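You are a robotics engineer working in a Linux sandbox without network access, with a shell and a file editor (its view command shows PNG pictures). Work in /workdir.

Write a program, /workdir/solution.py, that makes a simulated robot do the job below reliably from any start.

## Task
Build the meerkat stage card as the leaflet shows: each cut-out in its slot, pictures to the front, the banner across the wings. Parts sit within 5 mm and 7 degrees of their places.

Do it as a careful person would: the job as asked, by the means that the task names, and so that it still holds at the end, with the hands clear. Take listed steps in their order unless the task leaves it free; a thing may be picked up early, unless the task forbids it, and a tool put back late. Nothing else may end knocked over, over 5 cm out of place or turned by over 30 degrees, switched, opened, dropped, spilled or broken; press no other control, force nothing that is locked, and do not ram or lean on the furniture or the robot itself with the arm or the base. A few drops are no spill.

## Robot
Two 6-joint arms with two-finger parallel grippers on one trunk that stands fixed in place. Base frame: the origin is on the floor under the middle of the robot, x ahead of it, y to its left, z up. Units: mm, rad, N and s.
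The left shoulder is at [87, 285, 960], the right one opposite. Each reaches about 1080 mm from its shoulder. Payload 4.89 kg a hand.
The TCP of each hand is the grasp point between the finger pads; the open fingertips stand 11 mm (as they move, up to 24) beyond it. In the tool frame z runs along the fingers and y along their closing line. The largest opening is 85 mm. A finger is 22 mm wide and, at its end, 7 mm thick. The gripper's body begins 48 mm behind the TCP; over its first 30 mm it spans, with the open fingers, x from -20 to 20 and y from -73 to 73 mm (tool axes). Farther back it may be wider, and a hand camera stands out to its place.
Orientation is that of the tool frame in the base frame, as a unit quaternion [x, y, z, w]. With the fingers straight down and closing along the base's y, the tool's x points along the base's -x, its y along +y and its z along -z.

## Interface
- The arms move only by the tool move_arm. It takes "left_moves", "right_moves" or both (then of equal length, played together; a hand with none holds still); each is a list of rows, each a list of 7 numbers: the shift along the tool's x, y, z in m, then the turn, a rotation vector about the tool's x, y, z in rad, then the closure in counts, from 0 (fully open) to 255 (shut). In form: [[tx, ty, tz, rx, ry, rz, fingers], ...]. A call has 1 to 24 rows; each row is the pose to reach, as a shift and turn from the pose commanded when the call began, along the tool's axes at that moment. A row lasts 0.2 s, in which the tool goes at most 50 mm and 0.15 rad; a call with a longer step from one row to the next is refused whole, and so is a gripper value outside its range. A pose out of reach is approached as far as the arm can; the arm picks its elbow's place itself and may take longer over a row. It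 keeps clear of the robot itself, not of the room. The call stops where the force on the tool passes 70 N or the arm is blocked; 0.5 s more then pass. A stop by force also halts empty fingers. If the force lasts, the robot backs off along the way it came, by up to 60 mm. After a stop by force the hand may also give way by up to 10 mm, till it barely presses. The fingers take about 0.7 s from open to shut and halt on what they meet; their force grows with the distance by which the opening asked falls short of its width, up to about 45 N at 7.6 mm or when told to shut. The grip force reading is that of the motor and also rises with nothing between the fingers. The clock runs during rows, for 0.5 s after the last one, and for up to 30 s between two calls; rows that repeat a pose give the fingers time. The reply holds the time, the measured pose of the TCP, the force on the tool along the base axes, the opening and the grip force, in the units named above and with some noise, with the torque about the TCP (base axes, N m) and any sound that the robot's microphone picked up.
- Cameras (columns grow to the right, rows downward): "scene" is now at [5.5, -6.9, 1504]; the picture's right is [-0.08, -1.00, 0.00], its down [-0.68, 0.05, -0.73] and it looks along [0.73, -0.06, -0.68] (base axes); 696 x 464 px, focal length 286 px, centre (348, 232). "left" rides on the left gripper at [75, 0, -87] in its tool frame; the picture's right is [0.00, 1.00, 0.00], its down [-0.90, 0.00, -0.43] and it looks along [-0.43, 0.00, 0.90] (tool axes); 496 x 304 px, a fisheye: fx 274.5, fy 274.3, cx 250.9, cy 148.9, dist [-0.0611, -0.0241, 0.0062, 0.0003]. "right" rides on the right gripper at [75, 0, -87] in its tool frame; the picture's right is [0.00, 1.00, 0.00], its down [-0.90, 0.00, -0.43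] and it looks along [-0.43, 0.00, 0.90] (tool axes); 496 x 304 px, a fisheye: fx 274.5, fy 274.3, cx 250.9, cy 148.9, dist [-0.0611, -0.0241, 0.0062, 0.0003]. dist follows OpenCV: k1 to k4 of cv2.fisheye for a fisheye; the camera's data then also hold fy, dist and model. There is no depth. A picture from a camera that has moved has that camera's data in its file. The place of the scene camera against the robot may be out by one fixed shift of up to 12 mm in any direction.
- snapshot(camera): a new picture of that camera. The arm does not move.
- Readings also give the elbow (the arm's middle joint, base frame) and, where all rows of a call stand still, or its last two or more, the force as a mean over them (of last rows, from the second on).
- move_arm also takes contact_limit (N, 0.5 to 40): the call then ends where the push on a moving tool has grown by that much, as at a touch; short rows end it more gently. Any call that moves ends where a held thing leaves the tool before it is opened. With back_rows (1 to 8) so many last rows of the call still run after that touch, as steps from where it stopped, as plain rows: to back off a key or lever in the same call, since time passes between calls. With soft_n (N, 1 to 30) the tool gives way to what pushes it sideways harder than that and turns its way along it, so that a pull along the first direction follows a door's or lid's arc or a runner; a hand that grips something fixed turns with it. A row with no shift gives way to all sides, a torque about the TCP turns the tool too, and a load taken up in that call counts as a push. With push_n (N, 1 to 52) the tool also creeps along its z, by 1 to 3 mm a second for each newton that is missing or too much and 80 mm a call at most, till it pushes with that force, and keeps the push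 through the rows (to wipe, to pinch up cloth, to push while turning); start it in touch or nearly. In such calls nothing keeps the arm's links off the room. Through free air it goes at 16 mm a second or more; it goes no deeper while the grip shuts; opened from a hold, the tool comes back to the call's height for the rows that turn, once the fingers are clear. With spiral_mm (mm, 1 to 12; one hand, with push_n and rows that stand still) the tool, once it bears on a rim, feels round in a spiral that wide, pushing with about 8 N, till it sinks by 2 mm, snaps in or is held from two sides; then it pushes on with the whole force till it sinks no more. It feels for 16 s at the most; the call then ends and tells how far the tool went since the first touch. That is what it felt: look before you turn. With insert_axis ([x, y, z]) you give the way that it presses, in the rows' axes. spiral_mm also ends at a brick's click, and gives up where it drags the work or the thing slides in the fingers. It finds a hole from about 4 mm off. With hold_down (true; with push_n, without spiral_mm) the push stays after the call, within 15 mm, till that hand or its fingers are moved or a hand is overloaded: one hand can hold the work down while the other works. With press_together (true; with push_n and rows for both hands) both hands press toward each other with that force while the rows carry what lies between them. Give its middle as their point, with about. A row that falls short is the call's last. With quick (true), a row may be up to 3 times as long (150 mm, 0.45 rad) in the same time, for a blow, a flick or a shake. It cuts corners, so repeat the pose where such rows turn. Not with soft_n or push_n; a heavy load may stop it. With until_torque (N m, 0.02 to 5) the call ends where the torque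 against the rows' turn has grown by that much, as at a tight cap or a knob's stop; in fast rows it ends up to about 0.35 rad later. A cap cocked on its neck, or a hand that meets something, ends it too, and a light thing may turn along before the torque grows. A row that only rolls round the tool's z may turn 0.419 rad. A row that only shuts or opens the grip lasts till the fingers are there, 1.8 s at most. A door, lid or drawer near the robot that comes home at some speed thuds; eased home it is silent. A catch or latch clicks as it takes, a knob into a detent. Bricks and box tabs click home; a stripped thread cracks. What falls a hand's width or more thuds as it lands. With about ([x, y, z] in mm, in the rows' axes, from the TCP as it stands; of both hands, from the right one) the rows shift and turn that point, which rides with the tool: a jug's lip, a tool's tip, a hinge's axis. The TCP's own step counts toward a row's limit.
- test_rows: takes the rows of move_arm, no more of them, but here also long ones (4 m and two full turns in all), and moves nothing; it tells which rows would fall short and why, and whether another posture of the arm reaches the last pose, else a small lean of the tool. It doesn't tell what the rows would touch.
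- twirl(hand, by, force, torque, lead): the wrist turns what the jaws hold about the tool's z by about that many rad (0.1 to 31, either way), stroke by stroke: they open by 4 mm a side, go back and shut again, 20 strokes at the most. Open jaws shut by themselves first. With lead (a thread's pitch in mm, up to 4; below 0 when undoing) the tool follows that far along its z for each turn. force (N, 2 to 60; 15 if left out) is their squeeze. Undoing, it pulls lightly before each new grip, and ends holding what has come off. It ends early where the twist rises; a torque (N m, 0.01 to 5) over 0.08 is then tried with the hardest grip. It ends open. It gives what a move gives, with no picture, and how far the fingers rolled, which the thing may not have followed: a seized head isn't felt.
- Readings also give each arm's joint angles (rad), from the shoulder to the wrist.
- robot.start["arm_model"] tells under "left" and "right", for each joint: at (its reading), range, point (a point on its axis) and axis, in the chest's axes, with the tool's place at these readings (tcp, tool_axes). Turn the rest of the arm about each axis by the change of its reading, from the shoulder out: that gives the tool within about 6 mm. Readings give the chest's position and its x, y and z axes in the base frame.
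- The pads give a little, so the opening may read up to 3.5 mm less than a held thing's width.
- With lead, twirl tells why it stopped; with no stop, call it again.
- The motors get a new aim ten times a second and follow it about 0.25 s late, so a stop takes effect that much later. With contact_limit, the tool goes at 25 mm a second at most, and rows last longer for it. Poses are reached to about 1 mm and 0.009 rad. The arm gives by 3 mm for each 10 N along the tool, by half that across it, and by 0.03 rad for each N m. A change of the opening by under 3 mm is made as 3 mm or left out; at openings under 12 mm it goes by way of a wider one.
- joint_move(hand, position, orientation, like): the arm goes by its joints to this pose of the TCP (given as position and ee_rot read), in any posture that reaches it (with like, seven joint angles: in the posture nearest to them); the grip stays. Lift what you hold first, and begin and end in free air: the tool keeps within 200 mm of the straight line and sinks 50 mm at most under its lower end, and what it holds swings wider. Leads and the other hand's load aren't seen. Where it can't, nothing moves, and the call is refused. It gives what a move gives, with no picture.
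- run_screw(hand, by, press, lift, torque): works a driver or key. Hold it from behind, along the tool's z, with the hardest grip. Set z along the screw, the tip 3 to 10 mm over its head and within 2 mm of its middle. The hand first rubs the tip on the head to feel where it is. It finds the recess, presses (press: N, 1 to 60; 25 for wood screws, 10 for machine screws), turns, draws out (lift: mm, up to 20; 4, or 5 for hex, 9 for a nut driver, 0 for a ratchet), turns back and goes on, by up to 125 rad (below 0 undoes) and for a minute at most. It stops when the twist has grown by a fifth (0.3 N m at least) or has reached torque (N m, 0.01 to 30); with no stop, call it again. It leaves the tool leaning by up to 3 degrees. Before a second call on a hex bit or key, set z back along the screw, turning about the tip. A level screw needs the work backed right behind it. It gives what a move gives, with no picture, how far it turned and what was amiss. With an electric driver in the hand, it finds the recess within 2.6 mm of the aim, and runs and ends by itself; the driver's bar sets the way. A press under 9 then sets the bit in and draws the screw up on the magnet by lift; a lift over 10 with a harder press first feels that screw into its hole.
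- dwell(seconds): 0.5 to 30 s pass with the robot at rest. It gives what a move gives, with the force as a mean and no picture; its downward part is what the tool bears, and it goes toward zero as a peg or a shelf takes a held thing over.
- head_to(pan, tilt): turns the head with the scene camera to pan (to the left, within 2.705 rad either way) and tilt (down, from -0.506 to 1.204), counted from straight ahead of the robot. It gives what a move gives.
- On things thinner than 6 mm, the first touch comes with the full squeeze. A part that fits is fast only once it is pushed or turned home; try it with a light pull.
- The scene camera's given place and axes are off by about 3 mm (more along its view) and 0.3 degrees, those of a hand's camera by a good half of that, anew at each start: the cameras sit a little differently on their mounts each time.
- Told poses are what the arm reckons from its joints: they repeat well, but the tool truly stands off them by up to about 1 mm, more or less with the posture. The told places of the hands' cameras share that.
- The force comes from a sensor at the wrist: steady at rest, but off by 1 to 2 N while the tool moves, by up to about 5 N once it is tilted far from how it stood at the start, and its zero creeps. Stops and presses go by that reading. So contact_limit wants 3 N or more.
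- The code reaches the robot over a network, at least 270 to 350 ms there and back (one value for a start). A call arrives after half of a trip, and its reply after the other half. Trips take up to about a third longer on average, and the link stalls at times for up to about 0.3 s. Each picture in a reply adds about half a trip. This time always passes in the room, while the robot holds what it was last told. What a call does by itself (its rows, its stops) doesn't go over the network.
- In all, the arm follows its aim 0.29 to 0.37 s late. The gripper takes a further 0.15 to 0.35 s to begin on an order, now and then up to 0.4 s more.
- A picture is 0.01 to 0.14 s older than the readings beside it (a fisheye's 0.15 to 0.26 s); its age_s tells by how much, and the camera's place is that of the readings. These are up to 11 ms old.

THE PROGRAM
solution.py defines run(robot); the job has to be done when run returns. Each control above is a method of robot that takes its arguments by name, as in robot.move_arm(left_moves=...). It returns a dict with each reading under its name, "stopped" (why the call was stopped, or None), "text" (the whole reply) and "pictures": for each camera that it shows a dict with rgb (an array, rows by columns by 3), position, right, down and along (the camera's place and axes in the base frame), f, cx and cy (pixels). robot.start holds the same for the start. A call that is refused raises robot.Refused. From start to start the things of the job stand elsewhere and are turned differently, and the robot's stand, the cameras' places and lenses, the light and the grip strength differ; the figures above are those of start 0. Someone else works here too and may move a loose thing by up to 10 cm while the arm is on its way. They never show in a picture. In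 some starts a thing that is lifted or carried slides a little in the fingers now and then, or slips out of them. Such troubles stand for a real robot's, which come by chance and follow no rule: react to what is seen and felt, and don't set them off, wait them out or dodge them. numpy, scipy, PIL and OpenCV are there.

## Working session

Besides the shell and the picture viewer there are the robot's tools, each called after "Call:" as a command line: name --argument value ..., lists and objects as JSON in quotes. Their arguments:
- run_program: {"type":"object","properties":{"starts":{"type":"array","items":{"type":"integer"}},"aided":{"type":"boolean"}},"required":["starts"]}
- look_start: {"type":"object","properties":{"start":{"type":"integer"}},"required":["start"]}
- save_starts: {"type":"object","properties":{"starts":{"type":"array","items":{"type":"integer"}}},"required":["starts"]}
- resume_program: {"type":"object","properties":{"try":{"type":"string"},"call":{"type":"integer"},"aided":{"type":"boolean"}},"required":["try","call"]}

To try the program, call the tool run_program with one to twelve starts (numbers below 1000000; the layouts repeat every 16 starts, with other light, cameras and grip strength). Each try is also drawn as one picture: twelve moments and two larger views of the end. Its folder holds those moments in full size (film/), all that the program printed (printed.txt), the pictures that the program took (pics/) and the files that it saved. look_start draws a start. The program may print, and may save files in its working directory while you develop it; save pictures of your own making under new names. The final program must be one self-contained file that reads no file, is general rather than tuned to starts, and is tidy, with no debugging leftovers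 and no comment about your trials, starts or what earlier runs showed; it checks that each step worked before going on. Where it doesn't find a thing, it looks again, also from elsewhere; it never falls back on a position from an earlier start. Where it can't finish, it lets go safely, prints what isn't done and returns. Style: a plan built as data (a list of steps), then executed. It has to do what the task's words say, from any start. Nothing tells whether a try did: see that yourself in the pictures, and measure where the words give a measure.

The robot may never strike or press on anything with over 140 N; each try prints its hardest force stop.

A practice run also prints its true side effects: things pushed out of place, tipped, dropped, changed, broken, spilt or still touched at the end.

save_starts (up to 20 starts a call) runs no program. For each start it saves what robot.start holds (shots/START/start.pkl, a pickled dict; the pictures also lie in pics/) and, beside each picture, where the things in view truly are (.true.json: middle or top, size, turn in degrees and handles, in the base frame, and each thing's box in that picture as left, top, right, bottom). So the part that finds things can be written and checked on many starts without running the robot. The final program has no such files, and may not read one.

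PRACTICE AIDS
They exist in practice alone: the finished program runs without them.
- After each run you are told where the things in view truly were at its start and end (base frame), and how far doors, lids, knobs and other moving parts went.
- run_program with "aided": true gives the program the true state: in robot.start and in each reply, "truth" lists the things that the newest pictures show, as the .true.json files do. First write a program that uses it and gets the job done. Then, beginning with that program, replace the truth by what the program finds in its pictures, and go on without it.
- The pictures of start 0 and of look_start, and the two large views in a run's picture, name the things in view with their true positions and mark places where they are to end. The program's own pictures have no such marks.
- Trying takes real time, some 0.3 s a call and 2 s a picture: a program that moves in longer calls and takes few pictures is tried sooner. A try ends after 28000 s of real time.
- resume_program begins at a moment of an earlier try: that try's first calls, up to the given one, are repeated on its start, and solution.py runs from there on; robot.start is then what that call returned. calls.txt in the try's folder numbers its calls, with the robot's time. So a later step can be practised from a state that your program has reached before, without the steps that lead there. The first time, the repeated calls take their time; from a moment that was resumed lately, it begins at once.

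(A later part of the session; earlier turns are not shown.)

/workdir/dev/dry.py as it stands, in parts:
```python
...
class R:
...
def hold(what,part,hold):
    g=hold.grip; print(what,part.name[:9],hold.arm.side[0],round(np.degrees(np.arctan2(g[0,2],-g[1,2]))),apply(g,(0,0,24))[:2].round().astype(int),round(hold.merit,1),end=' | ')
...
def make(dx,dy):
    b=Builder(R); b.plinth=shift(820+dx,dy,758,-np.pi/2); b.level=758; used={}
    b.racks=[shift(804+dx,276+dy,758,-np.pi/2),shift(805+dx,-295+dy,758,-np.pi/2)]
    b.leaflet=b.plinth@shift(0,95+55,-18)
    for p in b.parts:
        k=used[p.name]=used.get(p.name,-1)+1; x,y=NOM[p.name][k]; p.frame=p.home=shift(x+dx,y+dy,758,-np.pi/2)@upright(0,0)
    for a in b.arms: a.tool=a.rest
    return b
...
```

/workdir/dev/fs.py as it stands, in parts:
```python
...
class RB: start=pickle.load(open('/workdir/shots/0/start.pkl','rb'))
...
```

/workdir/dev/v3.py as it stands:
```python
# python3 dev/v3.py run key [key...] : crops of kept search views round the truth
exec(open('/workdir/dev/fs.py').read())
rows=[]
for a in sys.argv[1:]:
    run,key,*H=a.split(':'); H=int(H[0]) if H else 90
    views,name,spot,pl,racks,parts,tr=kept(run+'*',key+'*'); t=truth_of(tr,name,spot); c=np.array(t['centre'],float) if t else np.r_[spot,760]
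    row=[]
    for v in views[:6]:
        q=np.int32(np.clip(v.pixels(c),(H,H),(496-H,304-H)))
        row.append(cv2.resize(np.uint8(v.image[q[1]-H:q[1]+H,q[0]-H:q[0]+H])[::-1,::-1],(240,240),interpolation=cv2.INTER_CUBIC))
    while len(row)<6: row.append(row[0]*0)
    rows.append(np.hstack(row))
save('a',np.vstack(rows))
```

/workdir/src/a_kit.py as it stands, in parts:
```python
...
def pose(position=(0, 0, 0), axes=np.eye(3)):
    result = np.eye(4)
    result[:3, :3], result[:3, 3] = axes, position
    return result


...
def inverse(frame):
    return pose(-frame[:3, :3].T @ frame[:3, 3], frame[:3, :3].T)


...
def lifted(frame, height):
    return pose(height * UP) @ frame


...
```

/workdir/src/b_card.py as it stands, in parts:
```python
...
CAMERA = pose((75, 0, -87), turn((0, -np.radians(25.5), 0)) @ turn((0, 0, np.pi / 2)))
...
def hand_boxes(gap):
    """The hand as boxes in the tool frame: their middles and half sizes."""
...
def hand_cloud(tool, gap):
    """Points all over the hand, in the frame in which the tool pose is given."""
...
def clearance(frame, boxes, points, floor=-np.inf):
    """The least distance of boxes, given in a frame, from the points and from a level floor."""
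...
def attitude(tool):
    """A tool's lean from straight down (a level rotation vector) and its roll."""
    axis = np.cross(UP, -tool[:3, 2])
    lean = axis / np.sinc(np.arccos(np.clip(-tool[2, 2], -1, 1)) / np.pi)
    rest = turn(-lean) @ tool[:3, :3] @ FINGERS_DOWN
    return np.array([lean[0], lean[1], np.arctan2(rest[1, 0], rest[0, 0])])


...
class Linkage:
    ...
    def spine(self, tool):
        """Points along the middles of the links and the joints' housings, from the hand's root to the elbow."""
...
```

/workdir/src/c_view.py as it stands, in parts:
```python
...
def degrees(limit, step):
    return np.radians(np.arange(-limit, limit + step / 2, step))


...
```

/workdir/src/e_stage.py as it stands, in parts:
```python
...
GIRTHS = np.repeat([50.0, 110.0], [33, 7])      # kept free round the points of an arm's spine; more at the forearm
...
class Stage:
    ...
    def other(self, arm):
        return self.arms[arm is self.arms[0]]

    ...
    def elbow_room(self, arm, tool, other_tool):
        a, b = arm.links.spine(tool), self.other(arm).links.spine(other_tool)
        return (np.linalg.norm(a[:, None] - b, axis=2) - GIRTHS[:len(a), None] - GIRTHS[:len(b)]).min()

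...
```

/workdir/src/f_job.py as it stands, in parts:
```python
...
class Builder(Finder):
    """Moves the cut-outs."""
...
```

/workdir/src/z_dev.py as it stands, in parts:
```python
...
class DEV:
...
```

```bash
cd /workdir && python3 dev/v3.py 021_start69:364 && cat dev/t18.py; python3 dev/res.py 021_start69 | grep standing | cut -c1-900
```

```text
exec(open('/workdir/dev/fs.py').read())
rows=[]
for tag,b,part,views,spot,t in cases():
    if not any(o in tag for o in sys.argv[1:]): continue
    card=part.card; c=np.array(t['centre'],float)
    if np.linalg.norm(spot-c[:2])>100: spot=(spot+2*c[:2])/3
    low = np.append(spot - 75 - card.size / 2, b.level - BOARD_HEIGHT - 6); high = np.append(spot + 75 + card.size / 2, b.level + max(min(card.size, 125), 0.7 * card.size) + 25)
    sp=Space(views,card,low,high,b.scenery(spot)); C=[]
    for az in np.radians(np.arange(0,360,30)):
        ax=turn(np.radians(t['tilt'])*np.array([np.cos(az),np.sin(az),0]))@turn((0,0,np.radians(t['yaw'])))@upright(0,0)[:3,:3]
        m=b.fit_fallen(card,views,pose(c,ax)@pose(-card.middle)); m=b.fit_fallen(card,views,m.frame); C.append((sp.support_of(m.frame)+m.score/2,m))
    m=max(C,key=lambda x:x[0])[1]; fr=m.frame
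    o=card.outline; T,P=fr[None,:3,:3],fr[None,:3,3]; pts,nr=flat(o.points),flat(o.normals); tg=np.cross(UP,nr)@fr[:3,:3].T
    rim,inner,ar=(sp._cells(g,T,P) for g in (pts,flat(o.inner),(pts+6*nr)[::3]))
    w=fit(views,card.whole,fr,FREE_SPREAD,(3,2,1.5),blockers=b.cloud())[0]
    print(tag,part.name,'spot off %.0f'%np.linalg.norm(spot-c[:2]),'e%.0f'%np.linalg.norm(apply(fr,card.middle)-c),'support %.2f fit %.2f whole %.2f'%(sp.support_of(fr),m.score,w.score),'edge %.2f like %.2f/%.2f fill %.2f/%.2f h %.0f'%(np.einsum('pi,pij,pj->',tg,sp.edges[rim[0]],tg)/len(pts),sp._likeness(inner,T,P)[0],sp._likeness(ar,T,P)[0],sp.filled[inner].mean(),sp.filled[ar].mean(),sp.heights[rim].min()),'spacing %.1f'%sp.spacing)
    G=sp.guesses(); print('   guesses',[(round(float(sp.support_of(g)),2),round(np.linalg.norm(apply(g,card.middle)-c))) for g in G[:24:2]])
    row=[]
    for v in views[:6]:
        im=overlay(v,[(card.outline,fr)],2,False); H=130; q=np.int32(np.clip(2*v.pixels(c),(H,H),(992-H,608-H))); row.append(cv2.resize(im[q[1]-H:q[1]+H,q[0]-H:q[0]+H][::-1,::-1],(240,240),interpolation=cv2.INTER_AREA))
    rows.append(np.hstack(row+[row[0]*0]*(6-len(row))))
save('a',np.vstack(rows))
  standing : <343 take l 0> **348 sabotage standing meerkat **350 T:standing meerkat slipped out of the fingers (0.21 11 -3 -283) (0.36 -12 -4 290) **364 guess 0.44 0.33 [681 57 750] [ 0.3 -0.16 -0.94] **376 guess 0.49 0.39 [679 53 741] [-0. -0. -1.] **376 true [[[787, 80, 802], -87, 16]] (0.25 8 -5 -45) (0.34 -13 -8 288) **388 guess 0.4 0.38 [684 62 755] [ 0.73 -0.04 -0.69] **400 guess 0.48 0.39 [679 53 741] [-0. -0. -1.] **400 true [[[787, 80, 802], -87, 16]] **400 rescue width 42 fingers [ 0. -0. -1.] tips [ 6.64 -1.72 1.13] <400 take r 180> **408 T:fingers missed the standing meerkat (0.38 -12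 -9 268) **422 guess 0.45 0.47 [688 51 754] [ 0.61 -0.19 -0.77] **434 guess 0.48 0.37 [682 50 741] [-0. -0. -1.] **434 true [[[787, 80, 802], -87, 16]] (0.52 -12 -6 245) **446 guess 0.46 0.4 [682 50 741] [-0. -0. -1.] **458 guess 0.47 0.39 [682 50 741] [-0. -0. -1.] **458 true [[[787, 80, 802], 
```

View /workdir/pics/a.png

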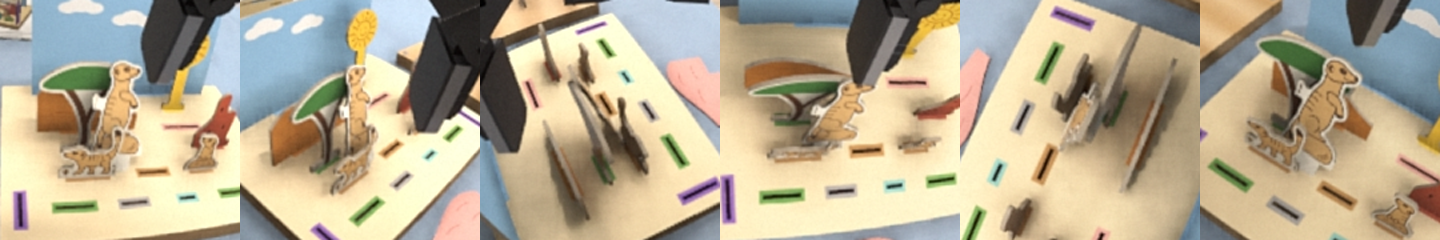

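```bash
cd /workdir && python3 dev/build.py && timeout 550 python3 dev/dry.py "[(0,0),(50,50),(0,-50)]" 2>&1 | cut -c1-200 | tail -20; python3 dev/build.py SABOTAGE=0.2; cat dev/build.py
```

```text
1920 lines

# 0 0
take sky l 30 [-3 96] -0.2 | take sun l 20 [-2 82] -1.2 | take high dune r -10 [-31  44] -4.6 | take low dune r -40 [15 24] -1.1 | take termite m l 0 [ 1 30] 0.1 | take tree r -10 [-2 64] 0.5 | take t
time 13.301768064498901 2229

# 50 50
take sky l 40 [ 1 98] -2.5 | take sun l 30 [ 8 84] -3.1 | take high dune r -40 [ 5 18] -0.6 | pass high dune l 50 [-5 37] -1.0 | (7s) take low dune r -40 [23 22] -1.4 | take termite m l 10 [-2 35] -0.
time 19.79016351699829 4557

# 0 -50
take sky l 40 [ 1 98] -0.4 | take sun l 30 [ 1 88] -2.4 | take high dune r 0 [-20  42] -2.2 | take low dune r -40 [15 24] -1.1 | take termite m r -40 [-4 26] -0.2 | take tree r 0 [ 1 64] 0.8 | take tr
time 14.698050737380981 6766
1921 lines
import glob,sys
final='--final' in sys.argv
t=''.join(open(f).read() for f in sorted(glob.glob('/workdir/src/*.py')) if not(final and 'z_dev' in f))
if final: t=''.join(l for l in t.splitlines(True) if not l.rstrip().endswith('#DEV'))
for a in sys.argv[1:]:
    if '=' in a and not final: t+='DEV.'+a+'\n'
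open('/workdir/solution.py','w').write(t); compile(t,'solution.py','exec'); print(len(t.splitlines()),'lines')
```

Call:
run_program --starts '[224,229,235,238]' --aided true

```text
start 224: the program ran to its end; ended at 1364 s after 488 calls; force stops 0; side effects: none; picture: runs/028_start224/film.png
truly, at the start (base frame, mm): sky panel middle [915.0, 275.0, 807.0], turned -90.0 degrees; sun cut-out middle [860.0, 235.0, 800.0], turned -90.0 degrees; high dune cut-out middle [805.0, -335.0, 777.0], turned -90.0 degrees; low dune cut-out middle [750.0, 230.0, 772.0], turned -90.0 degrees; tree cut-out middle [860.0, -240.0, 793.0], turned -90.0 degrees; termite mound cut-out middle [805.0, 275.0, 781.0], turned -90.0 degrees; trotting meerkat cut-out middle [750.0, 330.0, 777.0], turned -90.0 degrees; standing meerkat cut-out middle [805.0, 337.0, 790.0], turned -90.0 degrees; meerkat pup cut-out middle [695.0, 213.0, 771.0], turned -90.0 degrees; grass cut-out middle [695.0, 335.0, 762.0], turned -90.0 degrees; grass cut-out middle [805.0, -225.0, 762.0], turned -90.0 degrees; boulder cut-out middle [695.0, 275.0, 762.0], turned -90.0 degrees; aloe cut-out middle [805.0, 213.0, 768.0], turned -90.0 degrees; purple wing middle [860.0, 335.0, 811.0], turned -90.0 degrees; purple wing middle [860.0, -350.0, 811.0], turned -90.0 degrees; greeting banner middle [750.0, -295.0, 763.0], turned -90.0 degrees
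truly, at the end (base frame, mm): sky panel middle [898.0, 0.0, 807.0], turned -90.0 degrees; sun cut-out middle [870.0, -48.0, 800.0], turned -90.0 degrees; high dune cut-out middle [842.0, 48.0, 777.0], turned -90.0 degrees; low dune cut-out middle [842.0, -48.0, 772.0], turned -90.0 degrees; tree cut-out middle [814.0, 58.0, 793.0], turned -90.0 degrees; termite mound cut-out middle [814.0, -67.0, 781.0], turned -90.0 degrees; trotting meerkat cut-out middle [786.0, 56.0, 777.0], turned -90.0 degrees; standing meerkat cut-out middle [786.0, 0.0, 790.0], turned -90.0 degrees; meerkat pup cut-out middle [786.0, -46.0, 771.0], turned -90.0 degrees; grass cut-out middle [756.0, 70.0, 762.0], turned -90.0 degrees; grass cut-out middle [756.0, -70.0, 762.0], turned -90.0 degrees; boulder cut-out middle [756.0, 24.0, 762.0], turned -90.0 degrees; aloe cut-out middle [756.0, -22.0, 768.0], turned -89.0 degrees; purple wing middle [757.0, 110.0, 811.0], turned 0.0 degrees; purple wing middle [756.0, -110.0, 811.0], turned 0.0 degrees; greeting banner middle [756.0, -1.0, 867.0], turned -90.0 degrees
set up the sky: the sky slipped out of the fingers
set up the aloe: the aloe slipped out of the fingers
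set up the wing: the wing slipped out of the fingers
set up the wing: the right arm did not get through: stopped in row 3 (right hand): the held thing left the tool; the commanded pose is now the measured one
The stage card is built.

start 229: the program ran to its end; ended at 1671 s after 581 calls; force stops 0; side effects: none; picture: runs/028_start229/film.png
truly, at the start (base frame, mm): sky panel middle [915.0, 325.0, 807.0], turned -90.0 degrees; sun cut-out middle [860.0, 285.0, 800.0], turned -90.0 degrees; high dune cut-out middle [805.0, -285.0, 777.0], turned -90.0 degrees; low dune cut-out middle [750.0, 280.0, 772.0], turned -90.0 degrees; tree cut-out middle [860.0, -190.0, 793.0], turned -90.0 degrees; termite mound cut-out middle [805.0, 325.0, 781.0], turned -90.0 degrees; trotting meerkat cut-out middle [750.0, 380.0, 777.0], turned -90.0 degrees; standing meerkat cut-out middle [805.0, 387.0, 790.0], turned -90.0 degrees; meerkat pup cut-out middle [695.0, 263.0, 771.0], turned -90.0 degrees; grass cut-out middle [695.0, 385.0, 762.0], turned -90.0 degrees; grass cut-out middle [805.0, -175.0, 762.0], turned -90.0 degrees; boulder cut-out middle [695.0, 325.0, 762.0], turned -90.0 degrees; aloe cut-out middle [805.0, 263.0, 768.0], turned -90.0 degrees; purple wing middle [860.0, 385.0, 811.0], turned -90.0 degrees; purple wing middle [860.0, -300.0, 811.0], turned -90.0 degrees; greeting banner middle [750.0, -245.0, 763.0], turned -90.0 degrees
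truly, at the end (base frame, mm): sky panel middle [898.0, 50.0, 807.0], turned -90.0 degrees; sun cut-out middle [870.0, 2.0, 800.0], turned -90.0 degrees; high dune cut-out middle [842.0, 98.0, 777.0], turned -90.0 degrees; low dune cut-out middle [842.0, 2.0, 772.0], turned -90.0 degrees; tree cut-out middle [814.0, 108.0, 793.0], turned -90.0 degrees; termite mound cut-out middle [814.0, -18.0, 781.0], turned -90.0 degrees; trotting meerkat cut-out middle [786.0, 106.0, 777.0], turned -90.0 degrees; standing meerkat cut-out middle [786.0, 50.0, 790.0], turned -90.0 degrees; meerkat pup cut-out middle [786.0, 4.0, 771.0], turned -90.0 degrees; grass cut-out middle [756.0, 120.0, 762.0], turned -90.0 degrees; grass cut-out middle [756.0, -20.0, 762.0], turned -90.0 degrees; boulder cut-out middle [756.0, 74.0, 762.0], turned -90.0 degrees; aloe cut-out middle [756.0, 28.0, 768.0], turned -90.0 degrees; purple wing middle [756.0, 160.0, 811.0], turned 0.0 degrees; purple wing middle [755.0, -60.0, 811.0], turned -180.0 degrees; greeting banner middle [755.0, 50.0, 867.0], turned -90.0 degrees
set up the sky: the sky slipped out of the fingers
set up the high dune: the high dune slipped out of the fingers
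set up the tree: the tree slipped out of the fingers
set up the tree: the tree can't be made out in the fingers
set up the tree: the tree slipped out of the fingers
set up the tree: the tree slipped out of the fingers
The stage card is built.

start 235: the program ran to its end; ended at 1138 s after 453 calls; force stops 0; side effects: none; picture: runs/028_start235/film.png
truly, at the start (base frame, mm): sky panel middle [965.0, 325.0, 807.0], turned -90.0 degrees; sun cut-out middle [910.0, 285.0, 800.0], turned -90.0 degrees; high dune cut-out middle [855.0, -285.0, 777.0], turned -90.0 degrees; low dune cut-out middle [800.0, 280.0, 772.0], turned -90.0 degrees; tree cut-out middle [910.0, -190.0, 793.0], turned -90.0 degrees; termite mound cut-out middle [855.0, 325.0, 781.0], turned -90.0 degrees; trotting meerkat cut-out middle [800.0, 380.0, 777.0], turned -90.0 degrees; standing meerkat cut-out middle [855.0, 387.0, 790.0], turned -90.0 degrees; meerkat pup cut-out middle [745.0, 263.0, 771.0], turned -90.0 degrees; grass cut-out middle [745.0, 385.0, 762.0], turned -90.0 degrees; grass cut-out middle [855.0, -175.0, 762.0], turned -90.0 degrees; boulder cut-out middle [745.0, 325.0, 762.0], turned -90.0 degrees; aloe cut-out middle [855.0, 263.0, 768.0], turned -90.0 degrees; purple wing middle [910.0, 385.0, 811.0], turned -90.0 degrees; purple wing middle [910.0, -300.0, 811.0], turned -90.0 degrees; greeting banner middle [800.0, -245.0, 763.0], turned -90.0 degrees
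truly, at the end (base frame, mm): sky panel middle [948.0, 50.0, 807.0], turned -90.0 degrees; sun cut-out middle [920.0, 2.0, 800.0], turned -90.0 degrees; high dune cut-out middle [892.0, 97.0, 777.0], turned -90.0 degrees; low dune cut-out middle [892.0, 2.0, 772.0], turned -90.0 degrees; tree cut-out middle [864.0, 107.0, 793.0], turned -90.0 degrees; termite mound cut-out middle [864.0, -18.0, 781.0], turned -90.0 degrees; trotting meerkat cut-out middle [836.0, 106.0, 777.0], turned -90.0 degrees; standing meerkat cut-out middle [836.0, 49.0, 790.0], turned -90.0 degrees; meerkat pup cut-out middle [836.0, 4.0, 771.0], turned -90.0 degrees; grass cut-out middle [806.0, 120.0, 762.0], turned -90.0 degrees; grass cut-out middle [806.0, -21.0, 762.0], turned -90.0 degrees; boulder cut-out middle [806.0, 73.0, 762.0], turned -90.0 degrees; aloe cut-out middle [806.0, 27.0, 768.0], turned -90.0 degrees; purple wing middle [806.0, 160.0, 811.0], turned 0.0 degrees; purple wing middle [806.0, -60.0, 811.0], turned -180.0 degrees; greeting banner middle [806.0, 49.0, 867.0], turned -90.0 degrees
set up the high dune: the high dune slipped out of the fingers
set up the aloe: the left arm did not get through: it fell short
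The stage card is built.

start 238: the program ran to its end; ended at 907 s after 364 calls; force stops 0; side effects: none; picture: runs/028_start238/film.png
truly, at the start (base frame, mm): sky panel middle [915.0, 275.0, 807.0], turned -90.0 degrees; sun cut-out middle [860.0, 235.0, 800.0], turned -90.0 degrees; high dune cut-out middle [805.0, -335.0, 777.0], turned -90.0 degrees; low dune cut-out middle [750.0, 230.0, 772.0], turned -90.0 degrees; tree cut-out middle [860.0, -240.0, 793.0], turned -90.0 degrees; termite mound cut-out middle [805.0, 275.0, 781.0], turned -90.0 degrees; trotting meerkat cut-out middle [750.0, 330.0, 777.0], turned -90.0 degrees; standing meerkat cut-out middle [805.0, 337.0, 790.0], turned -90.0 degrees; meerkat pup cut-out middle [695.0, 213.0, 771.0], turned -90.0 degrees; grass cut-out middle [695.0, 335.0, 762.0], turned -90.0 degrees; grass cut-out middle [805.0, -225.0, 762.0], turned -90.0 degrees; boulder cut-out middle [695.0, 275.0, 762.0], turned -90.0 degrees; aloe cut-out middle [805.0, 213.0, 768.0], turned -90.0 degrees; purple wing middle [860.0, 335.0, 811.0], turned -90.0 degrees; purple wing middle [860.0, -350.0, 811.0], turned -90.0 degrees; greeting banner middle [750.0, -295.0, 763.0], turned -90.0 degrees
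truly, at the end (base frame, mm): sky panel middle [898.0, 0.0, 807.0], turned -90.0 degrees; sun cut-out middle [870.0, -47.0, 800.0], turned -90.0 degrees; high dune cut-out middle [842.0, 48.0, 777.0], turned -90.0 degrees; low dune cut-out middle [842.0, -48.0, 772.0], turned -90.0 degrees; tree cut-out middle [814.0, 58.0, 793.0], turned -90.0 degrees; termite mound cut-out middle [814.0, -68.0, 781.0], turned -90.0 degrees; trotting meerkat cut-out middle [786.0, 56.0, 777.0], turned -90.0 degrees; standing meerkat cut-out middle [786.0, 0.0, 790.0], turned -90.0 degrees; meerkat pup cut-out middle [786.0, -46.0, 771.0], turned -90.0 degrees; grass cut-out middle [756.0, 70.0, 762.0], turned -90.0 degrees; grass cut-out middle [756.0, -70.0, 762.0], turned -90.0 degrees; boulder cut-out middle [756.0, 24.0, 762.0], turned -90.0 degrees; aloe cut-out middle [756.0, -22.0, 768.0], turned -90.0 degrees; purple wing middle [756.0, 110.0, 811.0], turned 0.0 degrees; purple wing middle [755.0, -110.0, 811.0], turned -180.0 degrees; greeting banner middle [756.0, -1.0, 867.0], turned -90.0 degrees
The stage card is built.
```

```bash
cd /workdir; python3 dev/res.py 028 | cut -c1-900; grep -n -B6 -A6 "fell short" runs/028_start235/dev.txt | cut -c1-200
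```

```text
# 028_start224 [483 1354s 
  sky: <51 take l 30> **57 sabotage sky **60 T:sky slipped out of the fingers (0.0 7 19 -141) (0.0 -26 8 -157) **74 guess 0.71 0.91 [926 223 761] [-0. 0.01 1. ] **86 guess 0.75 0.89 [926 223 761 ] [0. 0.02 1. ] **86 true [[[927, 223, 761], -109, 89]] **86 rescue width 3.0 tip -1 fingers [ 0.2 -0.98 0.01] tips [-89 104 0. ] <86 take l 120> <91 pass r 10> (0.94 2 -0 18) <103 pass l 70> (0.92 -0 2 -8) (0.99 0 0 4) v-0 (1.0 0 0 5)
  aloe: <276 take l -20> **283 sabotage aloe **285 T:aloe slipped out of the fingers (0.0 7 -1 53) (0.0 5 -6 7) **299 guess 0.34 0.71 [777 83 780] [ 0.02 1. -0. ] **311 guess 0.34 0.72 [777 83 780] [ 0.03 1. -0. ] **311 true [[[778, 82, 782], -91, 0]] **311 rescue width 3.0 tip 0 fingers [-0.01 -0.37 -0.93] tips [-10 -1.56 0. ] <311 take l 20> <317 pass r -50> (0.79 -0 -0 -46) (0.89 -0 0 35) v13 v1 (0.78 -1 0 -8)
  wing: <374 take l 0> (0.95 1 -0 2) v14 v0 (0.67 1 -0 -0) <394 take r 0> **400 sabotage wing **402 T:wing slipped out of the fingers **403 T:right arm did not get through: stopped in row 3 (right hand): the held thing left the tool; the commanded pose is now  (0.0 15 2 -168) (0.0 1 -12 -64) **417 guess 0.71 0.92 [ 772 -227 776] [-0.14 0.24 0.96] **429 guess 0.71 0.92 [ 772 -227 776 ] [-0.14 0.24 0.96] **429 true [[[756, 110, 811], 0.0, 0], [[773, -228, 777], -118, 76]] **429 rescue width 39 tip 0 fingers [ 0.16 -0.23 -0.96] tips [ 0. 45 -0.38] <429 take l 0> <437 pass r 20> (0.97 1 -1 12) (0.96 -1 1 1) v13 v13 v13 v13 v13 v-1 (0.75 0 0 -13)
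# 028_start229 [576 1661s 
  sky: <51 take l 20> **57 sabotage sky **60 T:sky slipped out of the fingers (0.0 -17 1 -103) (0.27 -33 10 -179) **74 guess 0.52 0.95 [891 196 760] [-0. -0. -1.] **86 guess 0.6 0.94 [891 196 760] [-0. -0. -1.] **86 true [[[892, 196, 759], -119, 90]] **86 rescue width 3.0 tip -1 fingers [ 0.01 -1. -0. ] tips [-89 21 0. ] <86 take l 60> <91 pass r -40> (0.95 3 2 38) (0.97 -1 1 -2) v14 v14 v14 v14 v14 v0 (0.95 0 -0 0)
  high dune: <141 take l 40> **147 sabotage high dune **149 T:high dune slipped out of the fingers (0.0 13 5 -0) (0.0 -5 -1 -65) **164 guess 0.62 0.83 [843 13 760] [-0. -0. 1.] **178 guess 0.68 0.88 [843 13 760] [-0. -0. 1.] **178 true [[[844, 14, 759], -75, 90]] **178 rescue width 44 tip 0 fingers [-0. 0. -1.] tips [ 0. -17 -1.37] <178 take r 180> <186 pass l 0> (0.91 -2 -1 42) (0.94 0 2 -61) (0.99 -0 -0 -0) v-0 (0.99 0 -0 -2)
  tree: <248 take r -20> **256 T:tree slipped out of the fingers (0.0 -31 17 -272) (0.0 15 3 -195) **271 guess 0.52 0.79 [755 105 760] [-0. 0. -1.] **283 guess 0.52 0.8 [755 105 760] [-0. 0. -1.] **283 true [[[756, 106, 759], -90, 90]] **283 rescue width 50 tip 0 fingers [-0. 0. -1.] tips [14 52 2.83] <283 take r 180> <291 pass l 0> (0.53 0 3 -27) (0.0 -4 49 -3) (0.0 16 32 23) (0.29 19 7 -59) (0.52 2 3 7) **293 T:tree can't be made out in the fingers <293 pass l 0> (0.57 2 3 13) (0.0 -4 49 2) (0.0 -1 6 104) (0.42 19 6 -47) (0.47 1 2 -10) **303 T:tree slipped out of the fingers (0.0 23 -4 -130) (0.0 16 -5 261) **317 guess 0.6 0.79 [757 145 760] [-0. 0. -1.] **329 guess 0.58 0.79 [757 145 760] [-0. 0. -1.] **329 true [[[758, 146, 759], -164, 90]] **329 rescue width 50 tip 0 fingers [ 0. 0. -1.] tips [14 52 2.83] <329 take r 180> <336 pass l 0> **336 sabotage tree **338 T:tree slipped out o
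# 028_start235 [448 1128s 
  high dune: <97 take r -40> <105 pass l 50> (0.85 -0 -1 -4) **116 sabotage high dune **118 T:high dune slipped out of the fingers (0.0 -1 3 200) (0.0 -20 -2 15) **132 guess 0.74 0.87 [817 93 759] [0. 0. 1.] **144 guess 0.76 0.9 [817 92 759] [-0. -0. 1.] **144 true [[[817, 92, 759], -65, 90]] **144 rescue width 44 tip 0 fingers [-0. 0. -1.] tips [ 0. -17 -1.37] <144 take r 180> <152 pass l 0> (0.84 -2 -2 36) (0.99 2 2 -28) (1.0 1 0 -0) v0 (0.96 1 0 -4)
  aloe: <338 take l -20> (0.8 0 1 24) **352 T:left arm did not get through: it fell short (0.66 -1 -0 18) v0 (0.82 1 0 19)
# 028_start238 [359 898s 
413-      mv r 1 [601.   29.5 896.9] err [ 0.1  0.7  0.6 -0.8  3.4  1.9] f [ 0.5  0.1 -0.1] gap 85.3  
414-[349 873s] plinth 1.0 [ 0.83 -0.02 -0.01  0.02  0.02  1.  ]
415-[350 873s] plinth 0.99 [ 0.11 -0.64  0.62  1.32 -1.74 -3.76]
416-[350 873s] card aloe 0.37 0.8 [ 0.38  1.25  0.    0.   -0.   23.61]
417-      mv l 6 [806.   23.5 811.1] err [ 0.1  0.2  4.1 -8.7 -5.8 -2.3] f [-0.7  0.   0.2] gap 2.7   left hand out of reach, approached as far as the arm can: row 4 (row 4: the arm would meet the oth
418-      mv l 21 [805.7  23.5 810.1] err [-0.3  0.  21.6  0.   0.   0. ] f [-1.2 -0.6 -0.2] gap 2.7 {'contact_limit': 3}  left hand out of reach, approached as far as the arm can: row 4 (row 4: the a
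419:[352 878s] TROUBLE the left arm did not get through: it fell short
420-      mv r 24 [ 558.1 -450.  1049.8] err [-1.9 -0.  -0.1  2.  -4.   0. ] f [ 0.3  0.4 -0.1] gap 85.3  
421-      mv r 1 [ 560.7 -450.1 1050.1] err [ 0.7 -0.1  0.2  0.   4.   0. ] f [-0.1  0.1  0. ] gap 85.3  
422-      mv l 5 [805.7  23.2 818.9] err [-0.2 -0.1 -1.1  0.2  3.1 -3.5] f [-0.6 -0.5  0.5] gap 2.7  
423-      mv r 24 [667.  -23.6 874.5] err [ 0.8 -0.7 -1.5 -1.5  1.8 -6.3] f [ 0.1  0.1 -0.1] gap 85.3  
424-[357 892s] plinth 1.0 [ 0.02 -0.05  0.01  0.06  0.04  1.04]
425-[358 892s] plinth 1.0 [-0.26 -0.89  0.33  0.62 -1.36 -4.47]
```

```bash
cd /workdir && sed -n '410,418p' runs/028_start235/dev.txt | cut -c1-420; ls dev; grep -c "would meet" runs/02[4-8]*/dev.txt; sed -n '1,12p' runs/028_start235/calls.txt | cut -c1-200
```

```text
      mv l 7 [855.5 259.5 820.5] err [-0.1 -0.1  0.3  0.   0.   0. ] f [-0.5 -0.1  0.2] gap 2.7  
      mv l 19 [804.9  24.8 822.2] err [-0.9  0.2  1.1 -0.9 -4.2 -1. ] f [-0.9 -0.4  0.1] gap 2.7  
      mv r 24 [599.2  28.4 894.8] err [-1.7 -0.4 -1.5 -0.8  3.4  1.9] f [0.  0.2 0.2] gap 85.3  
      mv r 1 [601.   29.5 896.9] err [ 0.1  0.7  0.6 -0.8  3.4  1.9] f [ 0.5  0.1 -0.1] gap 85.3  
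[349 873s] plinth 1.0 [ 0.83 -0.02 -0.01  0.02  0.02  1.  ]
[350 873s] plinth 0.99 [ 0.11 -0.64  0.62  1.32 -1.74 -3.76]
[350 873s] card aloe 0.37 0.8 [ 0.38  1.25  0.    0.   -0.   23.61]
      mv l 6 [806.   23.5 811.1] err [ 0.1  0.2  4.1 -8.7 -5.8 -2.3] f [-0.7  0.   0.2] gap 2.7   left hand out of reach, approached as far as the arm can: row 4 (row 4: the arm would meet the other arm; short by 4.0 mm and 0.0 rad)
      mv l 21 [805.7  23.5 810.1] err [-0.3  0.  21.6  0.   0.   0. ] f [-1.2 -0.6 -0.2] gap 2.7 {'contact_limit': 3}  left hand out of reach, approached as far as the arm can: row 4 (row 4: the arm would meet the other arm; short by 4.0 mm and 0.0 rad)
build.py
cal0.pkl
cal1.py
cam.py
drops.pkl
dry.py
ed.py
final_023.py
found0.pkl
found1.pkl
fs.py
ld.py
lib0.py
lib1.py
mk.py
plan0.py
res.py
shapes0.py
snap.py
src_bak1
src_bak2
src_bak3
src_bak4
t1.py
t10.py
t11.py
t12.py
t13.py
t14.py
t15.py
t16.py
t17.py
t18.py
t19.py
t2.py
t20.py
t21.py
t22.py
t3.py
t4.py
t5.py
t6.py
t7.py
t8.py
t9.py
trace.py
tt.sh
v1.py
v2.py
v3.py
v4.py
x_drop.py
x_guard.py
runs/024_start103/dev.txt:1
runs/024_start107/dev.txt:0
runs/024_start109/dev.txt:0
runs/024_start96/dev.txt:0
runs/025_start208/dev.txt:0
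runs/025_start209/dev.txt:0
runs/025_start212/dev.txt:0
runs/025_start213/dev.txt:0
runs/025_start214/dev.txt:0
runs/025_start217/dev.txt:0
runs/026_start208/dev.txt:0
runs/026_start212/dev.txt:0
runs/026_start214/dev.txt:0
runs/026_start217/dev.txt:0
runs/027_start208/dev.txt:0
runs/027_start212/dev.txt:0
runs/027_start214/dev.txt:0
runs/027_start219/dev.txt:0
runs/028_start224/dev.txt:0
runs/028_start229/dev.txt:0
runs/028_start235/dev.txt:2
runs/028_start238/dev.txt:0
1 1.8 s move_arm
2 5.1 s move_arm
3 6.5 s head_to
4 7.8 s dwell
5 8.2 s snapshot
6 15.7 s move_arm
7 16.0 s snapshot
8 18.1 s move_arm
9 18.4 s snapshot
10 22.5 s move_arm
11 22.9 s snapshot
12 25.9 s move_arm
```

```bash
cd /workdir && cat > dev/t23.py <<'E'
exec(open('/workdir/dev/fs.py').read())
import json
RB.start=pickle.load(open('/workdir/shots/0/start.pkl','rb'))
b=Builder(RB); L,R=b.arms
fs=sorted(glob.glob('/workdir/runs/028_start235/pics/*.json'))
def tool(f):
    p=json.load(open(f)); ax=np.column_stack([p[n] for n in ('right','down','along')]); return pose(p['position'],Rotation.from_matrix(ax).as_matrix())@inverse(CAMERA)
T=[(f,tool(f)) for f in fs if 'scene' not in f]
for i,(f,t) in enumerate(T):
    if 'right' in f and np.linalg.norm(t[:3,3]-(601,29.5,897))<6:
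        l=T[i-1][1]; print(f,T[i-1][0],l[:3,3],t[:3,3],np.degrees(attitude(l)),np.degrees(attitude(t)))
        for dz in (0,-12,-32):
            A,B=L.links.spine(lifted(l,dz)),R.links.spine(t); D=np.linalg.norm(A[:,None]-B,axis=2); G=D-GIRTHS[:,None]-GIRTHS
            i,j=np.unravel_index(G.argmin(),G.shape); print(dz,'room',G.min(),i,j,A[i],B[j]); print(np.round([[D[10*a:10*a+10,10*c:10*c+10].min() for c in range(4)] for a in range(4)]))
            print('hand-hand',clearance(t,hand_boxes(85),hand_cloud(lifted(l,dz),3)), 'tcp-to-spine', np.linalg.norm(B-lifted(l,dz)[:3,3],axis=1).min())
E
python3 dev/t23.py
```

```text
/workdir/runs/028_start235/pics/405_right.json /workdir/runs/028_start235/pics/404_left.json [804.51  24.88 822.57] [600.15  29.31 898.41] [ 19.89  -0.3  -89.93] [  0.09 -44.35   0.18]
0 room 37.57716815056358 35 2 [ 568.55  185.89 1102.5 ] [ 479.07   29.07 1022.28]
[[310. 383. 350. 366.]
 [183. 238. 259. 262.]
 [226. 286. 284. 292.]
 [198. 204. 290. 342.]]
hand-hand 40 tcp-to-spine 351.76578770455694
-12 room 34.52231920833364 35 1 [ 569.36  185.54 1095.16] [ 489.95   29.09 1011.15]
[[310. 384. 349. 365.]
 [179. 238. 256. 259.]
 [223. 286. 282. 290.]
 [195. 203. 288. 340.]]
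hand-hand 40 tcp-to-spine 357.969409196399
-32 room 29.4793189526045 35 1 [ 570.82  184.88 1082.49] [ 489.95   29.09 1011.15]
[[312. 385. 347. 364.]
 [173. 240. 253. 256.]
 [219. 288. 280. 288.]
 [189. 202. 284. 337.]]
hand-hand 40 tcp-to-spine 368.9448632548023
```

```bash
cd /workdir && cp -r src dev/src_bak5 && cat dev/dry.py
```

```text
# planner dry run without perception
exec(open('/workdir/dev/ld.py').read())
NOM={'sky':[(915,275)],'sun':[(860,235)],'high dune':[(805,-335)],'low dune':[(750,230)],'tree':[(860,-240)],'termite mound':[(805,275)],'trotting meerkat':[(750,330)],'standing meerkat':[(805,337)],'meerkat pup':[(695,213)],'grass':[(695,335),(805,-225)],'boulder':[(695,275)],'aloe':[(805,213)],'wing':[(860,335),(860,-350)],'banner':[(750,-295)]}
class R:
    start=pickle.load(open('/workdir/shots/0/start.pkl','rb'))
def play(self,poses,**o):
    self.tool=poses[-1]; self.gap=self.opening or 3.0; DEV.rows+=len(poses)
    r=min(self.reach(p) for p in poses)
    if r<0: print('   OUT OF REACH',r)
    return False
DEV.rows=0
Arm.play=play; DEV.write=staticmethod(lambda *a: None)
def hold(what,part,hold):
    g=hold.grip; print(what,part.name[:9],hold.arm.side[0],round(np.degrees(np.arctan2(g[0,2],-g[1,2]))),apply(g,(0,0,24))[:2].round().astype(int),round(hold.merit,1),end=' | ')
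DEV.hold=hold
Builder.look=lambda s,a:type('V',(),{'frame':np.eye(4)})(); Builder.plinth_in=lambda s,v:s.plinth; Builder.measure_grip=lambda s,p,v:True
def make(dx,dy):
    b=Builder(R); b.plinth=shift(820+dx,dy,758,-np.pi/2); b.level=758; used={}
    b.racks=[shift(804+dx,276+dy,758,-np.pi/2),shift(805+dx,-295+dy,758,-np.pi/2)]
    b.leaflet=b.plinth@shift(0,95+55,-18)
    for p in b.parts:
        k=used[p.name]=used.get(p.name,-1)+1; x,y=NOM[p.name][k]; p.frame=p.home=shift(x+dx,y+dy,758,-np.pi/2)@upright(0,0)
    for a in b.arms: a.tool=a.rest
    return b
if __name__=='__main__':
  for dx,dy in eval(sys.argv[1]):
    b=make(dx,dy); t0=time.time(); print('\n#',dx,dy)
    for p in b.parts:
        t=time.time()
        try:
            for a in (b.take,b.pass_on,b.line_up,b.insert): a(p)
            p.set_up=True
        except Trouble as e:
            print('TROUBLE',e,end=' | ')
            if p.hold: p.leave(None)
            p.set_up=True
            for a in b.arms: a.tool=a.rest
        if time.time()-t>3: print('(%.0fs)'%(time.time()-t),end=' ')
    b.withdraw(); print('\ntime',time.time()-t0,DEV.rows)
```

```bash
cd /workdir && cat > dev/t24.py <<'E'
import sys
__name__='x'
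exec(open('/workdir/dev/dry.py').read())
DEV.hold=lambda *a:None
old=Builder.watch_pose
def wp(s,arm,part,frame):
    t=old(s,arm,part,frame); c=s.other(arm)
    r=min(s.elbow_room(arm,t,x) for x in (c.tool,frame@part.hold.grip))
    if r<60: print(part.name[:6],'%.0f'%r,t[:3,3].round().astype(int),end=' | ')
    return t
Builder.watch_pose=wp
for dx,dy in [(0,0),(50,50),(0,50),(0,-50),(50,0),(50,-50)]:
    b=make(dx,dy); print('\n#',dx,dy,end=' ')
    for p in b.parts:
        for a in (b.take,b.pass_on,b.line_up,b.insert): a(p)
        p.set_up=True
E
python3 dev/t24.py
```

```text
# 0 0 high d 26 [740  48 867] | termit 22 [712 -68 867] | tree 40 [750  58 853] | meerka 17 [684 -46 862] | standi 16 [722   0 853] | boulde 16 [654  24 853] | aloe 35 [607 -22 876] | grass 23 [654  70 853] | grass 29 [607 -70 870] | banner 33 [607   0 983] | 
# 50 50 termit 34 [762 -18 867] | trotti 44 [643  36 905] | meerka 32 [687   4 879] | standi 25 [734  50 867] | boulde 31 [657  74 870] | aloe 30 [601  28 896] | grass 18 [636 120 940] | grass 32 [657 -20 870] | banner 29 [704  50 966] | 
# 0 50 sky 56 [834  50 853] | sun 57 [806   2 853] | termit 17 [712 -18 867] | trotti 34 [593  36 905] | meerka 34 [637   4 879] | standi 27 [684  50 867] | boulde 33 [607  74 870] | aloe 30 [607  28 876] | grass 19 [586 120 940] | grass 34 [607 -20 870] | banner 21 [ 586   50 1053] | 
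# 0 -50 high d 17 [740  -2 867] | tree 23 [750   8 853] | meerka 23 [684 -96 862] | standi 22 [722 -50 853] | boulde 22 [654 -26 853] | aloe 35 [654 -72 859] | grass 30 [654  20 853] | grass 24 [ 607 -120  870] | banner 28 [607 -50 983] | 
# 50 0 termit 57 [762 -68 867] | meerka 30 [734 -46 862] | standi 30 [734   0 867] | boulde 36 [657  24 870] | aloe 32 [657 -22 876] | grass 21 [704  70 853] | grass 27 [657 -70 870] | banner 31 [657   0 983] | 
# 50 -50 tree 36 [800   8 853] | meerka 59 [734 -96 862] | standi 46 [734 -50 867] | boulde 20 [704 -26 853] | grass 28 [704  20 853] | grass 23 [ 657 -120  870] | banner 26 [657 -50 983] | 
```

```bash
cd /workdir && python3 dev/build.py --final && awk 'length>120{print FILENAME": "FNR}' solution.py; grep -n "DEV\|pickle\|open(\|time\b" solution.py | head; python3 - <<'E'
import ast,re,collections
src=open('/workdir/solution.py').read(); t=ast.parse(src)
defs=[]
for n in ast.walk(t):
    if isinstance(n,(ast.FunctionDef,ast.ClassDef)): defs.append(n.name)
    if isinstance(n,ast.Name) and isinstance(n.ctx,ast.Store): defs.append(n.id)
    if isinstance(n,ast.Attribute) and isinstance(n.ctx,ast.Store): defs.append(n.attr)
    if isinstance(n,ast.alias): defs.append(n.asname or n.name)
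    if isinstance(n,ast.arg): defs.append(n.arg)
used=collections.Counter()
for n in ast.walk(t):
    if isinstance(n,ast.Name) and isinstance(n.ctx,ast.Load): used[n.id]+=1
    if isinstance(n,ast.Attribute) and isinstance(n.ctx,ast.Load): used[n.attr]+=1
print(sorted({d for d in defs if not used[d]}))
for f in ast.walk(t):
    if isinstance(f,ast.FunctionDef):
        st={n.id for n in ast.walk(f) if isinstance(n,ast.Name) and isinstance(n.ctx,ast.Store)}|{a.arg for a in f.args.args}
        ld={n.id for n in ast.walk(f) if isinstance(n,ast.Name) and isinstance(n.ctx,ast.Load)}
        if st-ld-{'_'}: print(f.name,st-ld-{'_'})
E
python3 -m pyflakes solution.py 2>&1 | head; python3 -m pycodestyle --max-line-length=120 solution.py 2>&1 | head; tail -8 solution.py | cat -A | tail -4
```

```text
1837 lines
['_', '__init__', 'run']
all_holds {'self'}
sink_beside {'self'}
lower {'self'}
python3.13: No module named pyflakes
python3.13: No module named pycodestyle
                builder.withdraw()$
            print("Not done:", "; ".join(step.aim for step in plan[number:]))$
            return$
    print("The stage card is built.")$
```

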